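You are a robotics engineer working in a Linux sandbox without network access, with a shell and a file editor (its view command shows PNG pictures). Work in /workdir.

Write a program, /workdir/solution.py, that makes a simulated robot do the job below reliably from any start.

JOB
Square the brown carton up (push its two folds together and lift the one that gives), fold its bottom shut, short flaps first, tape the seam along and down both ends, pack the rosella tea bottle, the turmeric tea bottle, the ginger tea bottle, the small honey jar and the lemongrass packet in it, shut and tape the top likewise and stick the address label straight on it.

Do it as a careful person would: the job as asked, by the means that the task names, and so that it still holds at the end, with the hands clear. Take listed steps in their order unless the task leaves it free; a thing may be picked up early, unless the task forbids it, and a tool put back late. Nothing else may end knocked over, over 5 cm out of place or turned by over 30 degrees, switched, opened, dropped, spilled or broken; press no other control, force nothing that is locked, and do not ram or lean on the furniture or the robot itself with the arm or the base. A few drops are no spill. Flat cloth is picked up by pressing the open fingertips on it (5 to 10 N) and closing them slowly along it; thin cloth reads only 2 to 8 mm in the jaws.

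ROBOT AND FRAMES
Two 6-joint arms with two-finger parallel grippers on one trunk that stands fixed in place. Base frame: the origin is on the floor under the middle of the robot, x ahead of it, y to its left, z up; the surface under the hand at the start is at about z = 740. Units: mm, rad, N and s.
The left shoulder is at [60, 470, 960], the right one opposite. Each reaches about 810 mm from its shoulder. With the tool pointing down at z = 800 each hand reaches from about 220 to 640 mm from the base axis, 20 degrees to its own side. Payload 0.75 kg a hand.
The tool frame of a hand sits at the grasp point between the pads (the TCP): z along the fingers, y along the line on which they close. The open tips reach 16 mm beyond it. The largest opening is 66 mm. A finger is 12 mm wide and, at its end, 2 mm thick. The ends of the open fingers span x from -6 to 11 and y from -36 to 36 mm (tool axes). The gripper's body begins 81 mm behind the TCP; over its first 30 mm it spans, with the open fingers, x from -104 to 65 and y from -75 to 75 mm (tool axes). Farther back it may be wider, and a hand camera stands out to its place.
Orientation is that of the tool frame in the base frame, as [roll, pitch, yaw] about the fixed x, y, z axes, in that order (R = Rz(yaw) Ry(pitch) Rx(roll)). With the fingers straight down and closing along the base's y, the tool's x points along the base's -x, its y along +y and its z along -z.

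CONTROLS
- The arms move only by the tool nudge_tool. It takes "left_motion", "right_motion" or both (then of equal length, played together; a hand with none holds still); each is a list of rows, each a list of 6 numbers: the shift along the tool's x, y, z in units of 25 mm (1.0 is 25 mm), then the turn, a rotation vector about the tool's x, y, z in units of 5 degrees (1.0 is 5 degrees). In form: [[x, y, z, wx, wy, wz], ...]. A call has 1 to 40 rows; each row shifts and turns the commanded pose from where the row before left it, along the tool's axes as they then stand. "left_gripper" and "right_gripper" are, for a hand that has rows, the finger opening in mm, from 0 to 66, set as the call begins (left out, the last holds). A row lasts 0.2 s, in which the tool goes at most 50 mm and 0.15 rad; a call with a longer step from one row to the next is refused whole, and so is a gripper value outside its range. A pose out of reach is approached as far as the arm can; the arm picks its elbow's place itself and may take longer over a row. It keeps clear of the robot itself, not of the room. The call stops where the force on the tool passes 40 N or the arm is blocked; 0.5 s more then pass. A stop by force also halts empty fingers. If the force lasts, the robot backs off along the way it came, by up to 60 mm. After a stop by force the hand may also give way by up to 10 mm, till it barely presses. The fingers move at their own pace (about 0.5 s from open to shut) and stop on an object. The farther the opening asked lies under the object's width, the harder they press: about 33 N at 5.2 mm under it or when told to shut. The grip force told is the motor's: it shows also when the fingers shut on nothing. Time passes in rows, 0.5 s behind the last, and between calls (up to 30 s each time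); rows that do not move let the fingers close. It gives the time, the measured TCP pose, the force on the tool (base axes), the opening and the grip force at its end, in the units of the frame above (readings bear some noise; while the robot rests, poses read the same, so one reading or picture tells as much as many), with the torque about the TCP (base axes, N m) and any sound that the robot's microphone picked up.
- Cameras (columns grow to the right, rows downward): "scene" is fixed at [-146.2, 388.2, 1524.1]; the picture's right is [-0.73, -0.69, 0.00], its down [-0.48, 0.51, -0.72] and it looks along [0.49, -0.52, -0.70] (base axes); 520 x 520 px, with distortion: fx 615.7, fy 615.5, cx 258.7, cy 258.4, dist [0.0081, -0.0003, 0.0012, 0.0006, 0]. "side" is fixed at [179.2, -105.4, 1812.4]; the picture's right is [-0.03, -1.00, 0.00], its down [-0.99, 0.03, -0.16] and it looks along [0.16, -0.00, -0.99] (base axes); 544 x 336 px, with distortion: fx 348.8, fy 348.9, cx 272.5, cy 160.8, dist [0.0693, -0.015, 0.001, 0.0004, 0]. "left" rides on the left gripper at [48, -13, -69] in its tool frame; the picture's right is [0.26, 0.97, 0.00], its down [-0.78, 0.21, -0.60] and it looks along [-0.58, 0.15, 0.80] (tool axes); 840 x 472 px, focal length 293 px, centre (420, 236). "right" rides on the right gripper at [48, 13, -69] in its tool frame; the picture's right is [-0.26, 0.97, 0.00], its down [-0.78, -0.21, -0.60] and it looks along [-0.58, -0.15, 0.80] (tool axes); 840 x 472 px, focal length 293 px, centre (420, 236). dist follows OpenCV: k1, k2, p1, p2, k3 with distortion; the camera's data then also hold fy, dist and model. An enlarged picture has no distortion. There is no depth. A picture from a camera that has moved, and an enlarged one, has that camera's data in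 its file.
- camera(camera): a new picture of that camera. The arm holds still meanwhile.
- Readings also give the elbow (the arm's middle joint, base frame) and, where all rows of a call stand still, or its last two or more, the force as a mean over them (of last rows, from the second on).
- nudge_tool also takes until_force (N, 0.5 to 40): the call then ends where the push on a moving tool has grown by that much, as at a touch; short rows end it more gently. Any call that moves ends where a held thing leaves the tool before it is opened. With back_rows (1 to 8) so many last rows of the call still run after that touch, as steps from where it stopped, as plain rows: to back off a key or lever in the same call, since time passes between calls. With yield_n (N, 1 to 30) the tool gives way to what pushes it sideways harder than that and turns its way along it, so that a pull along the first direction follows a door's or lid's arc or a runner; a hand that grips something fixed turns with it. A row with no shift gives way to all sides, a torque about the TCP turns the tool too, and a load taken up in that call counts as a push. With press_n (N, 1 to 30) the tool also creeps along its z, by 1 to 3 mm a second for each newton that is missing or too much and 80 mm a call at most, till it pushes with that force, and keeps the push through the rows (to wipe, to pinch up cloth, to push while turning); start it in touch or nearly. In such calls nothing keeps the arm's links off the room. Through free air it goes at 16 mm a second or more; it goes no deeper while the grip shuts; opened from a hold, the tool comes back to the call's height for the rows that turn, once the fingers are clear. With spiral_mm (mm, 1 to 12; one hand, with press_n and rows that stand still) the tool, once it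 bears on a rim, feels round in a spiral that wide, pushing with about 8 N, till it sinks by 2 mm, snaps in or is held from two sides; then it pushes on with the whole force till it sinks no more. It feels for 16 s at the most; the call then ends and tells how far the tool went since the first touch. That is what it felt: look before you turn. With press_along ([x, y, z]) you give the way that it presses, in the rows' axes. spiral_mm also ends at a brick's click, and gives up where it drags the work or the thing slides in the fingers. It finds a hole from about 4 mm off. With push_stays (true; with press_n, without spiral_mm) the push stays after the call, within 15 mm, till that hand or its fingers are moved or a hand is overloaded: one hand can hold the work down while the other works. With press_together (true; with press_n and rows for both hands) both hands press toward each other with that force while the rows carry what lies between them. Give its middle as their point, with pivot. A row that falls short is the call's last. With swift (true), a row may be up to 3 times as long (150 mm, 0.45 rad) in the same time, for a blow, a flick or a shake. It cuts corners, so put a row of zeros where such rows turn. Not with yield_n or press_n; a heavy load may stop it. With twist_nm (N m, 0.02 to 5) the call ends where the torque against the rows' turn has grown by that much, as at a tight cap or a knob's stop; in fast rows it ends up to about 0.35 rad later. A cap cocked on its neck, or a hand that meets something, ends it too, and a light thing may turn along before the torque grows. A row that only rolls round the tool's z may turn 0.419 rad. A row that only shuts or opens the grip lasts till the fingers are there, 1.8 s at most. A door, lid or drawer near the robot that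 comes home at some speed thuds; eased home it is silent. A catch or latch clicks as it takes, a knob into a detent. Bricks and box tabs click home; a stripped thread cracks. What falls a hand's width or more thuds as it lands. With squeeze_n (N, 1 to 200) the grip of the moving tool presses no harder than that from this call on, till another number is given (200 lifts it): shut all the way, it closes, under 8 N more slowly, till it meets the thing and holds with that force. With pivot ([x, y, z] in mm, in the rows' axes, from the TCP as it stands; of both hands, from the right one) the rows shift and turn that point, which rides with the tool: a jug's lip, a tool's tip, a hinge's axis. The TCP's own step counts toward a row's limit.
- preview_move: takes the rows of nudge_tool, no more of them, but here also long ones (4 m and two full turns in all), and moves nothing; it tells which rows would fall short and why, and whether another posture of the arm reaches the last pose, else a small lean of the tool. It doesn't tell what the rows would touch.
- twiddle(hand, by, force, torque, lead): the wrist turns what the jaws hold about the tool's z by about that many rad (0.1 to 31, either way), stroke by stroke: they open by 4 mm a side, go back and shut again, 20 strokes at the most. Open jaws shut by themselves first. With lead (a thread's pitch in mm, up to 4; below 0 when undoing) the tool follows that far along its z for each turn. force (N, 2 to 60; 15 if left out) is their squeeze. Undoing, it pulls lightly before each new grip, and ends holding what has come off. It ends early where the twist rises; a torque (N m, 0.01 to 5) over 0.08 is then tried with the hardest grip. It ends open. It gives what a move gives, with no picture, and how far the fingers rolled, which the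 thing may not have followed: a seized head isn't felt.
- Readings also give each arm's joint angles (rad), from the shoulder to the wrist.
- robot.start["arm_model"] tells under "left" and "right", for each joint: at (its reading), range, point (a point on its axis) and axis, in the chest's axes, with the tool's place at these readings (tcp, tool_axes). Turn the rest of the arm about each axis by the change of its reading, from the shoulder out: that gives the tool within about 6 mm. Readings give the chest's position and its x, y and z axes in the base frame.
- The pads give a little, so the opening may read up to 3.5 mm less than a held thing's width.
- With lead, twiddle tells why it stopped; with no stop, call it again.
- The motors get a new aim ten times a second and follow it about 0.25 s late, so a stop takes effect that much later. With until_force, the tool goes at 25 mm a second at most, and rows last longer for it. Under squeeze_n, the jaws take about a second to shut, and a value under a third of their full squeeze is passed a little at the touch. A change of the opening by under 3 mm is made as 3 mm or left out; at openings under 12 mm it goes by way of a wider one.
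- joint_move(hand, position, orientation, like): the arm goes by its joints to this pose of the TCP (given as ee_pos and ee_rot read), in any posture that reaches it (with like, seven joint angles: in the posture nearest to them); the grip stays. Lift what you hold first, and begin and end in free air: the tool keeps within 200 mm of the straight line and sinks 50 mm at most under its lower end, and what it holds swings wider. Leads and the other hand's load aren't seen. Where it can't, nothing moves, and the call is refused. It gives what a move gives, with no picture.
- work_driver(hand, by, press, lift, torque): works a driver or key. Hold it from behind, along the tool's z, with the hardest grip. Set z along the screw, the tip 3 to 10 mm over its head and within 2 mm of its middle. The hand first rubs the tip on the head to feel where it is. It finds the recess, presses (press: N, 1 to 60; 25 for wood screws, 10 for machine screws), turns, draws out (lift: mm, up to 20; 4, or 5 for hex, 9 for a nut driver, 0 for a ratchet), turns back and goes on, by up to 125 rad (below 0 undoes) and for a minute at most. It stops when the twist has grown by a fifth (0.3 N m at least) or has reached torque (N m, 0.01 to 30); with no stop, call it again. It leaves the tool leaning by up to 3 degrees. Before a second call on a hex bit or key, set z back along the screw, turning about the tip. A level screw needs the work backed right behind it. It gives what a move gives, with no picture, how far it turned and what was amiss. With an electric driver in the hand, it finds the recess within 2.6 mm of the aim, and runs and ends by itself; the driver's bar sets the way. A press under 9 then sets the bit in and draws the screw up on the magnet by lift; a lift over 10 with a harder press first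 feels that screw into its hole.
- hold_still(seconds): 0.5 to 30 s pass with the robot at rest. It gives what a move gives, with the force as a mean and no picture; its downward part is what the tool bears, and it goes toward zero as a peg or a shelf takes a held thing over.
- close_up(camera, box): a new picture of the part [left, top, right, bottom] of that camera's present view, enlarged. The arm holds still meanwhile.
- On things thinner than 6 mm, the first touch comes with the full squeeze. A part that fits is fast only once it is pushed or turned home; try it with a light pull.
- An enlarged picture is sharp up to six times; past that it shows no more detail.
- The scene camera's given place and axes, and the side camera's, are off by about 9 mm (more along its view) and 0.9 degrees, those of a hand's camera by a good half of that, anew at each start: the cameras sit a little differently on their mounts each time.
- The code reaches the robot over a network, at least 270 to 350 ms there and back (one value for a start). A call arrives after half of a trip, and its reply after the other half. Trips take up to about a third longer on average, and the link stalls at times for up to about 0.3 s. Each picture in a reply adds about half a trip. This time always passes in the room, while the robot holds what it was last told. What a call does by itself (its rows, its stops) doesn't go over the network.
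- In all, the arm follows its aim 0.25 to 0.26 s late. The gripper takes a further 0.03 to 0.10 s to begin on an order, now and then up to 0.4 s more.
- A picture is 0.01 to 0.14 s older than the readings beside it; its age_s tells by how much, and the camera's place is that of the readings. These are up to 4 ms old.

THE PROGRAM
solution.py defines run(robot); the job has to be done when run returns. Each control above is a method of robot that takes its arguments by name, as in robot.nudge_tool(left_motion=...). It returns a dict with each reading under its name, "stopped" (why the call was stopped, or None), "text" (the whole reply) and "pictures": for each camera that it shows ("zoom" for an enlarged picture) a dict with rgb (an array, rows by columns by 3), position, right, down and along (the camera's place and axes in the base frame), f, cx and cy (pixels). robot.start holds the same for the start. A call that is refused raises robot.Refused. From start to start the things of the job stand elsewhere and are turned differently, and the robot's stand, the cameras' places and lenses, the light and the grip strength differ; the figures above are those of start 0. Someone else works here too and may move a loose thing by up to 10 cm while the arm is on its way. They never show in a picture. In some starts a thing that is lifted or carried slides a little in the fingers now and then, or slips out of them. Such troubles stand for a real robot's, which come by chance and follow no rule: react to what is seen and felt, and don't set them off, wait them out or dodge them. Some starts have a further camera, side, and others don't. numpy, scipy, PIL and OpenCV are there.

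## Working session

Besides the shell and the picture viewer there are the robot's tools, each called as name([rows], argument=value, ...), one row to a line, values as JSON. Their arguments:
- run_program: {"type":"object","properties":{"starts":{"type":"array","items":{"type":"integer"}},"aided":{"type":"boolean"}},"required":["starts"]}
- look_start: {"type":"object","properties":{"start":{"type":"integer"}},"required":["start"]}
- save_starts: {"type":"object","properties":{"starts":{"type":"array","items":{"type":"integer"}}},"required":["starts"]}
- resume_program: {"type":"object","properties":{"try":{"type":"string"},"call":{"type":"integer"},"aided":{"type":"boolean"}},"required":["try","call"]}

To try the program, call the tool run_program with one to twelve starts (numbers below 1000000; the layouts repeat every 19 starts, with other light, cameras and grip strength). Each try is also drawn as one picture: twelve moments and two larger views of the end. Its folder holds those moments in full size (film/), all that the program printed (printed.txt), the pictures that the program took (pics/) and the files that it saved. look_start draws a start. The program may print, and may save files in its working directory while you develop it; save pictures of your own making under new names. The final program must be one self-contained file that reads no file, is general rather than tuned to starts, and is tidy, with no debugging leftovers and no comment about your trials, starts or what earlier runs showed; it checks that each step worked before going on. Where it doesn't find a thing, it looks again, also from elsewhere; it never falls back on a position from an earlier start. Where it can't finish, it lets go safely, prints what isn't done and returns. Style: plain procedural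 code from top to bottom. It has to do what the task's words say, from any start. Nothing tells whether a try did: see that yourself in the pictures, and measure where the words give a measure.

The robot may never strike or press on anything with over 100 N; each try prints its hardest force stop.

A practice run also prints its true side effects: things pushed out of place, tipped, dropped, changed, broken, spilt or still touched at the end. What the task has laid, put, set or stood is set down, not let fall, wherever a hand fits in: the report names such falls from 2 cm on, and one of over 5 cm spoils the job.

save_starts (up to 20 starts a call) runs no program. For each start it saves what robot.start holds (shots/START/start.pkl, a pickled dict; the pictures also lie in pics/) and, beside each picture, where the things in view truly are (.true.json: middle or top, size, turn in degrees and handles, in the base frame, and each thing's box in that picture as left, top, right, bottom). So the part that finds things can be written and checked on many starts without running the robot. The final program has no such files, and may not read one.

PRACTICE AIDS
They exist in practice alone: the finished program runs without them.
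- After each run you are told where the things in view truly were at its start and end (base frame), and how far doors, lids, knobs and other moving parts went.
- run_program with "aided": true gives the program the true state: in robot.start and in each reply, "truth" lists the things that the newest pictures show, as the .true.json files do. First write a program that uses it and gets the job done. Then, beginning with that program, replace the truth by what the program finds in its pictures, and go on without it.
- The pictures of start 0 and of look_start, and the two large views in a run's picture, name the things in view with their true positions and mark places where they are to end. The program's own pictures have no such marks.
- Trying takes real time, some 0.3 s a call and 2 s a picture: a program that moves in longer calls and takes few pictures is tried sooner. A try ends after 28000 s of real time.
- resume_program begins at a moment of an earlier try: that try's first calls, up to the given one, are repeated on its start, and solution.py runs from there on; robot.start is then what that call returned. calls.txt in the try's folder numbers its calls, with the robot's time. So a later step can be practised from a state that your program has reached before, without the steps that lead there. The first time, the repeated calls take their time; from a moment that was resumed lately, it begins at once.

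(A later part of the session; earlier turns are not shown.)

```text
truly, at the start (base frame, mm): brown carton middle [379.0, -233.0, 742.0], turned -87.0 degrees; rosella tea bottle middle [364.0, 205.0, 795.0], turned -175.0 degrees; brown carton inside top [320.0, -237.0, 818.0], turned -87.0 degrees; turmeric tea bottle middle [313.0, 38.0, 795.0], turned -179.0 degrees; ginger tea bottle middle [467.0, 121.0, 795.0], turned 148.0 degrees; small honey jar middle [272.0, 233.0, 772.0], turned 99.0 degrees; lemongrass packet middle [268.0, 146.0, 770.0], turned 6.0 degrees; address label middle [525.0, -35.0, 815.0], turned -81.0 degrees; brown carton left wall middle [377.0, -198.0, 748.0], turned to 2.0 degrees (shut 90.0, open 0.0); brown carton left bottom flap middle [277.0, -204.0, 748.0], turned to 0.0 degrees (shut 90.0, open 0.0); brown carton left top flap middle [477.0, -193.0, 748.0], turned to 0.0 degrees (shut 90.0, open 0.0); brown carton front bottom flap middle [275.0, -239.0, 742.0], turned to 0.0 degrees (shut 90.0, open 0.0); brown carton front top flap middle [483.0, -227.0, 742.0], turned to 0.0 degrees (shut 90.0, open 0.0); brown carton back wall middle [387.0, -383.0, 751.0], turned to 178.0 degrees (shut 90.0, open 0.0); label feeder middle [551.0, -31.0, 777.0], turned -81.0 degrees; brown carton back bottom flap middle [284.0, -389.0, 751.0], turned to 0.0 degrees (shut 90.0, open 0.0)
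truly, at the end (base frame, mm): brown carton middle [317.0, -236.0, 807.0], turned 153.0 degrees; rosella tea bottle middle [340.0, -216.0, 799.0], turned 19.0 degrees; brown carton inside top [352.0, -168.0, 748.0], turned 153.0 degrees; turmeric tea bottle middle [360.0, -120.0, 799.0], turned -166.0 degrees; ginger tea bottle middle [336.0, -167.0, 799.0], turned 114.0 degrees; small honey jar middle [383.0, -159.0, 778.0], turned 44.0 degrees; lemongrass packet middle [306.0, -120.0, 777.0], turned -118.0 degrees; address label middle [333.0, -199.0, 875.0], turned -117.0 degrees; brown carton front top flap middle [334.0, -202.0, 873.0], turned to 90.3 degrees (shut 90.0, open 0.0); brown carton left top flap middle [415.0, -202.0, 866.0], turned to 94.0 degrees (shut 90.0, open 0.0); blue tape gun middle [452.0, -594.0, 769.0], turned 33.0 degrees; brown carton left wall middle [449.0, -218.0, 807.0], turned to 88.4 degrees (shut 90.0, open 0.0); brown carton back top flap middle [366.0, -132.0, 873.0], turned to 90.3 degrees (shut 90.0, open 0.0); brown carton right top flap middle [285.0, -133.0, 869.0], turned to 90.0 degrees (shut 90.0, open 0.0); brown carton front bottom flap middle [334.0, -202.0, 742.0], turned to 90.0 degrees (shut 90.0, open 0.0); brown carton left bottom flap middle [415.0, -202.0, 745.0], turned to 89.7 degrees (shut 90.0, open 0.0)
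truly, parts that move: brown carton left wall turns from 90 (shut) to 0 (open) degrees: 2 at the start, 2 to 134.7 on the way, 88.4 at the end; brown carton left bottom flap turns from 90 (shut) to 0 (open) degrees: 0 at the start, 0 to 162.3 on the way, 89.7 at the end; brown carton left top flap turns from 90 (shut) to 0 (open) degrees: 0 at the start, 0 to 165.6 on the way, 94 at the end; brown carton front bottom flap turns from 90 (shut) to 0 (open) degrees: 0 at the start, -3.4 to 90.4 on the way, 90 at the end; brown carton front top flap turns from 90 (shut) to 0 (open) degrees: 0 at the start, -66.3 to 90.5 on the way, 90.3 at the end; brown carton back wall turns from 90 (shut) to 0 (open) degrees: 178 at the start, 45.3 to 178 on the way, 91.6 at the end; brown carton back bottom flap turns from 90 (shut) to 0 (open) degrees: 0 at the start, -9 to 90.4 on the way, 90 at the end; brown carton back top flap turns from 90 (shut) to 0 (open) degrees: 0 at the start, -77.6 to 90.4 on the way, 90.3 at the end
Looking again, because a flap does not give.
The carton is packed, taped and labelled.

start 169: the program ran to its end; ended at 2171 s after 1101 calls; force stops 0; side effects: none; picture: runs/125_start169/film.png
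truly, at the start (base frame, mm): brown carton middle [336.0, -263.0, 742.0], turned -84.0 degrees; rosella tea bottle middle [276.0, -86.0, 795.0], turned -95.0 degrees; brown carton inside top [276.0, -270.0, 818.0], turned -84.0 degrees; turmeric tea bottle middle [338.0, -82.0, 795.0], turned -69.0 degrees; ginger tea bottle middle [443.0, 211.0, 795.0], turned 154.0 degrees; small honey jar middle [336.0, 137.0, 772.0], turned 136.0 degrees; lemongrass packet middle [389.0, 43.0, 770.0], turned -93.0 degrees; address label middle [509.0, 12.0, 815.0], turned -78.0 degrees; label feeder middle [534.0, 17.0, 777.0], turned -78.0 degrees; brown carton back top flap middle [455.0, -401.0, 751.0], turned to 0.0 degrees (shut 90.0, open 0.0); brown carton back wall middle [352.0, -412.0, 751.0], turned to 178.0 degrees (shut 90.0, open 0.0); brown carton right top flap middle [455.0, -436.0, 744.0], turned to -0.0 degrees (shut 90.0, open 0.0); brown carton right wall middle [356.0, -447.0, 744.0], turned to 2.0 degrees (shut 90.0, open 0.0); brown carton left wall middle [332.0, -228.0, 748.0], turned to 2.0 degrees (shut 90.0, open 0.0); brown carton left top flap middle [431.0, -217.0, 748.0], turned to 0.0 degrees (shut 90.0, open 0.0); brown carton back bottom flap middle [249.0, -424.0, 751.0], turned to 0.0 degrees (shut 90.0, open 0.0)
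truly, at the end (base frame, mm): brown carton middle [308.0, -229.0, 807.0], turned 157.0 degrees; rosella tea bottle middle [321.0, -158.0, 799.0], turned -113.0 degrees; brown carton inside top [337.0, -159.0, 748.0], turned 157.0 degrees; turmeric tea bottle middle [341.0, -103.0, 799.0], turned -71.0 degrees; ginger tea bottle middle [326.0, -209.0, 799.0], turned -8.0 degrees; small honey jar middle [366.0, -141.0, 778.0], turned 35.0 degrees; lemongrass packet middle [288.0, -111.0, 777.0], turned 68.0 degrees; address label middle [322.0, -191.0, 875.0], turned -112.0 degrees; brown carton front top flap middle [323.0, -194.0, 873.0], turned to 90.3 degrees (shut 90.0, open 0.0); brown carton left top flap middle [403.0, -187.0, 866.0], turned to 94.8 degrees (shut 90.0, open 0.0); blue tape gun middle [462.0, -599.0, 769.0], turned 32.0 degrees; brown carton left wall middle [439.0, -200.0, 807.0], turned to 88.3 degrees (shut 90.0, open 0.0); brown carton back top flap middle [348.0, -121.0, 873.0], turned to 90.3 degrees (shut 90.0, open 0.0); brown carton right top flap middle [268.0, -128.0, 869.0], turned to 90.2 degrees (shut 90.0, open 0.0); brown carton front bottom flap middle [323.0, -194.0, 742.0], turned to 90.0 degrees (shut 90.0, open 0.0); brown carton left bottom flap middle [403.0, -187.0, 745.0], turned to 89.7 degrees (shut 90.0, open 0.0)
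truly, parts that move: brown carton back top flap turns from 90 (shut) to 0 (open) degrees: 0 at the start, -74.2 to 90.4 on the way, 90.3 at the end; brown carton back wall turns from 90 (shut) to 0 (open) degrees: 178 at the start, 45 to 178 on the way, 91.7 at the end; brown carton right top flap turns from 90 (shut) to 0 (open) degrees: -0 at the start, -0 to 143.8 on the way, 90.2 at the end; brown carton right wall turns from 90 (shut) to 0 (open) degrees: 2 at the start, 2 to 135 on the way, 88.3 at the end; brown carton left wall turns from 90 (shut) to 0 (open) degrees: 2 at the start, 2 to 135 on the way, 88.3 at the end; brown carton left top flap turns from 90 (shut) to 0 (open) degrees: 0 at the start, 0 to 168.1 on the way, 94.8 at the end; brown carton back bottom flap turns from 90 (shut) to 0 (open) degrees: 0 at the start, -8.2 to 90.5 on the way, 90 at the end; brown carton front top flap turns from 90 (shut) to 0 (open) degrees: 0 at the start, -69.8 to 90.5 on the way, 90.3 at the end
The carton is packed, taped and labelled.
```

```bash
cd /workdir/dev; cmp ../solution.py bak125/solution_final.py && echo same; python3 ver.py 125 160 162 163 164 165; cp /tmp/a.png /tmp/v1.png; python3 ver.py 125 166 167 168 169; cp /tmp/a.png /tmp/v2.png; grep -n "def find_flat" -A32 find.py; ls ../runs/125_start161/pics | grep png | tr '\n' ' '
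```

```text
same
ok
ok
51:def find_flat(views):
52-    """The flat carton's frame: under the middle of its lowest wall, x away from the robot, y toward the left fold."""
53-    points = grid(*WHOLE, TABLE + 10, 2.5)
54-    shade = chart(views, "shade", points)
55-    shade[~on_table(points, 5)] = np.median(shade)
56-    shapes, found = [((0, -75), (140, 185), 0), ((103, -40), (36, 2), 1), ((-103, -40), (36, 2), 1)], []
57-    for _, rough in places(np.minimum(shade, 0.45), points, shapes[:1], np.radians(np.arange(-70, 71, 2)), 3):
58-        near = np.linalg.norm(points - rough[:3, 3], axis=-1) < 30
59-        _, F = places(shade, points, shapes, heading_of(rough) + np.radians(np.arange(-5, 5.1)), allowed=near)[0]
60-        found.append(refined(views, F, SLOTS, (15, 8, 4), panels=lambda x: [PLATFORM]))
61-    F, edges = max(found, key=lambda f: f[1])
62-    note("flat", [round(f[1], 2) for f in found], show_frame(F))  #D
63-    if edges < 0.57:
64-        return None
65-    lay_flat(F)
66-    return F
67-
68-
69-def lay_flat(F):
70-    G["flat"], G["room"]["flat"] = F, [solid(F, (-141, 141), (-260, 110), (0, 12))]
71-
72-
73-def overturned_guns(views):
74-    """Frames of a gun that lies on its wrong side or stands on either edge, and how well their outlines agree with the views."""
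75-    found = []
76-    for height, pitch, over in GUN_RESTS:
77-        R = Ry(rad(pitch)) @ Rx(rad(over))
78-        points = grid((150, 900), (-800, 40), TABLE + max(30, height - R[2] @ [92, 17, 0]), 2.5)
79-        _, handle = places(chart(views, "blue", points), points, [((0, 0), (57, 14), 0)], np.radians(np.arange(0, 180, 2)))[0]
80-        for turn in (0, 180):
81-            K = nudged(handle, [0, 0, turn]) @ pose([*R[:2] @ [92, 17, 0], height], R)
82-            found.append(refined(views, K, [GUN[0], *GUN[2:], GUN_PLATE], (14, 14, 12), (-92, -17, 0), dark=True, panels=lambda x: carton_panels()))
83-    note("overturned", [round(float(f[1]), 2) for f in found], max(found, key=lambda f: f[1])[0][:3, 3])  #D
000_left.png 000_right.png 000_scene.png 000_side.png 005_left.png 006_right.png 009_left.png 010_right.png 013_left.png 014_right.png 017_left.png 018_right.png 021_left.png 022_right.png 025_left.png 026_right.png 029_left.png 030_right.png 033_left.png 034_right.png 037_left.png 038_right.png 042_left.png 043_right.png 046_left.png 047_right.png 050_left.png 051_right.png 054_left.png 055_right.png 058_left.png 059_right.png 062_left.png 063_right.png 066_left.png 067_right.png 070_left.png 071_right.png 074_left.png 075_right.png 078_left.png 079_right.png 082_right.png 087_scene.png 088_side.png 089_zoom.png 090_zoom.png 091_left.png 092_right.png 093_zoom.png 094_zoom.png 095_zoom.png 096_zoom.png 102_left.png 108_right.png 113_left.png 116_right.png 
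```

View /tmp/v1.png

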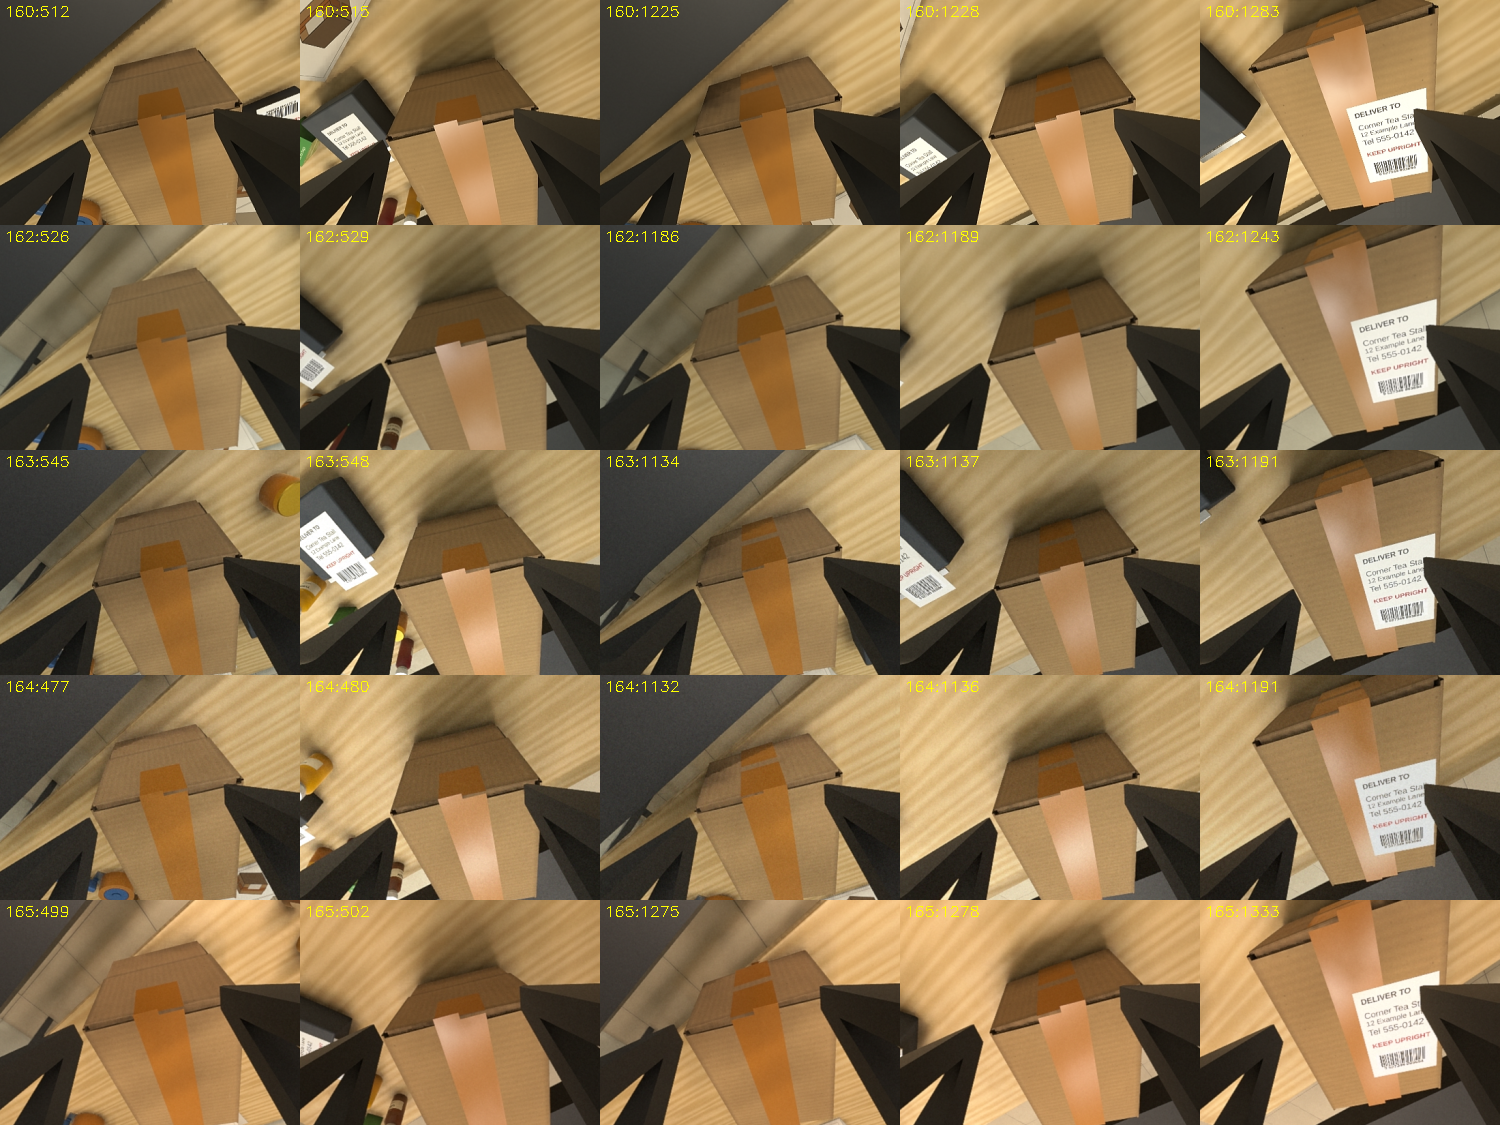

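View /tmp/v2.png

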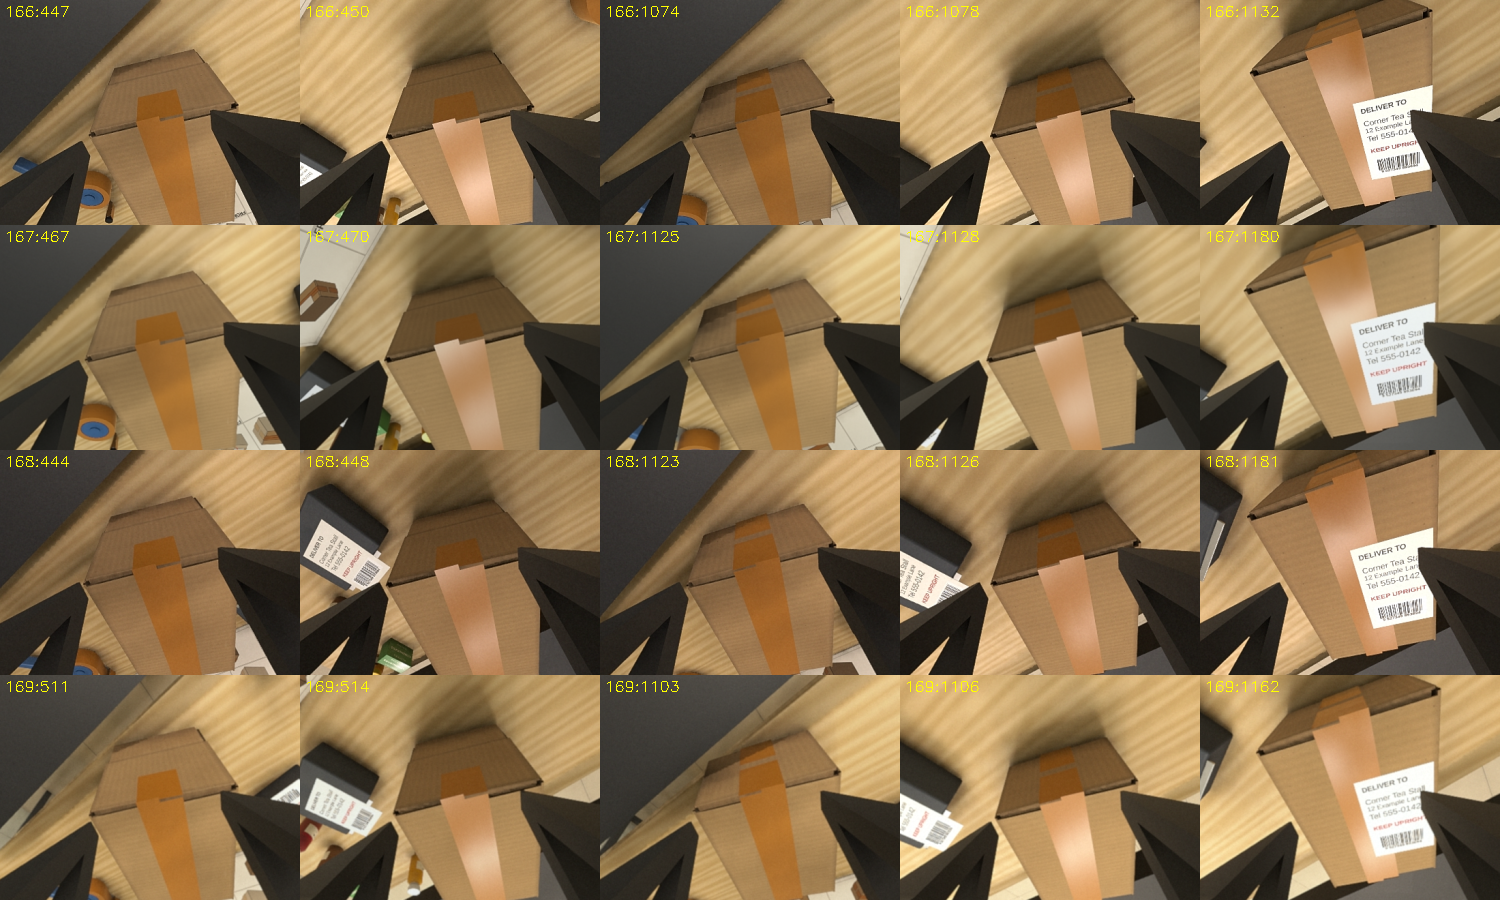

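View /workdir/runs/125_start161/film.png

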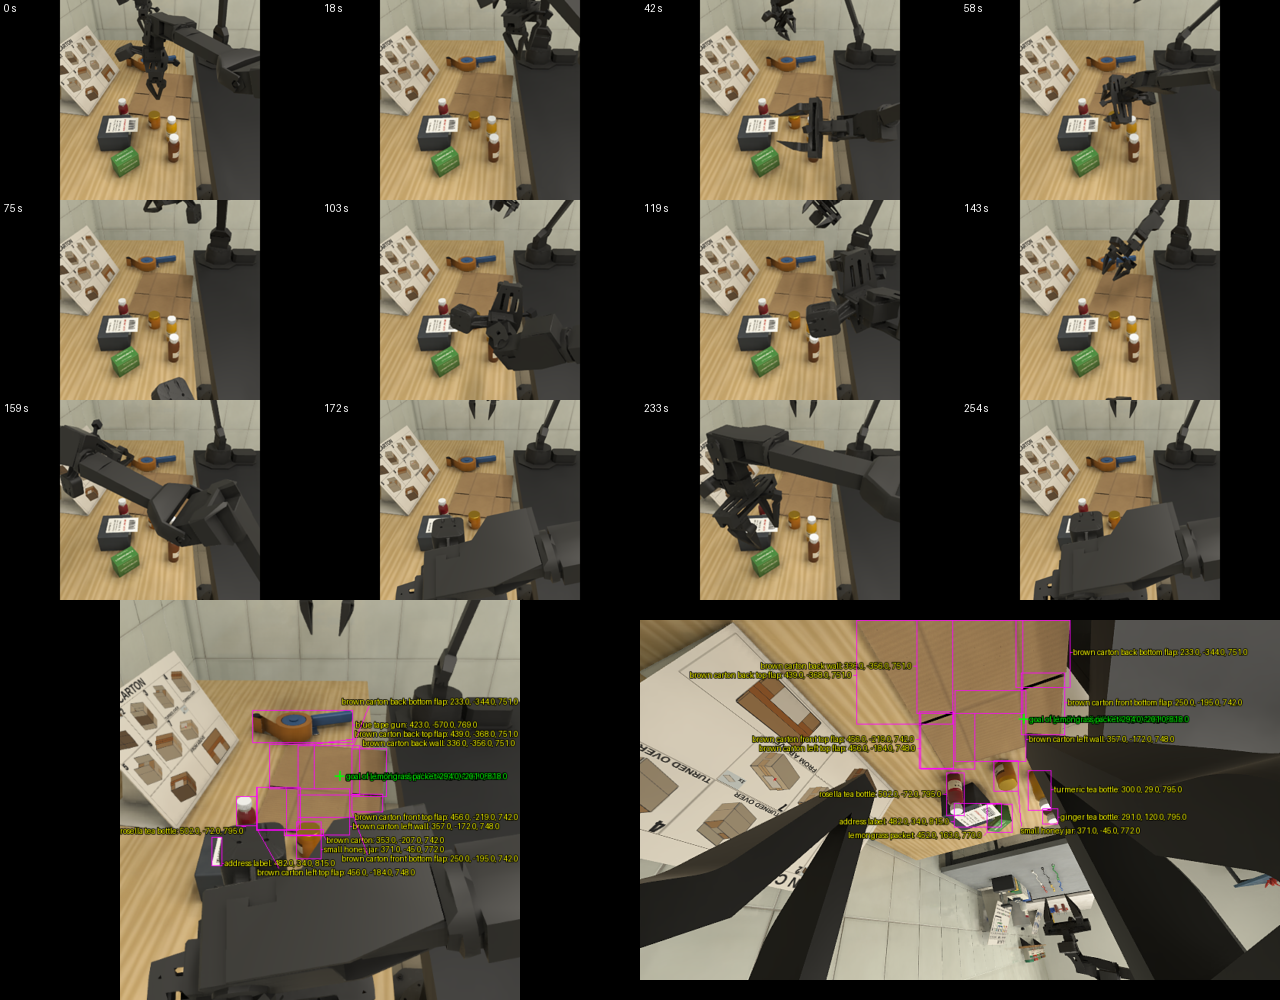

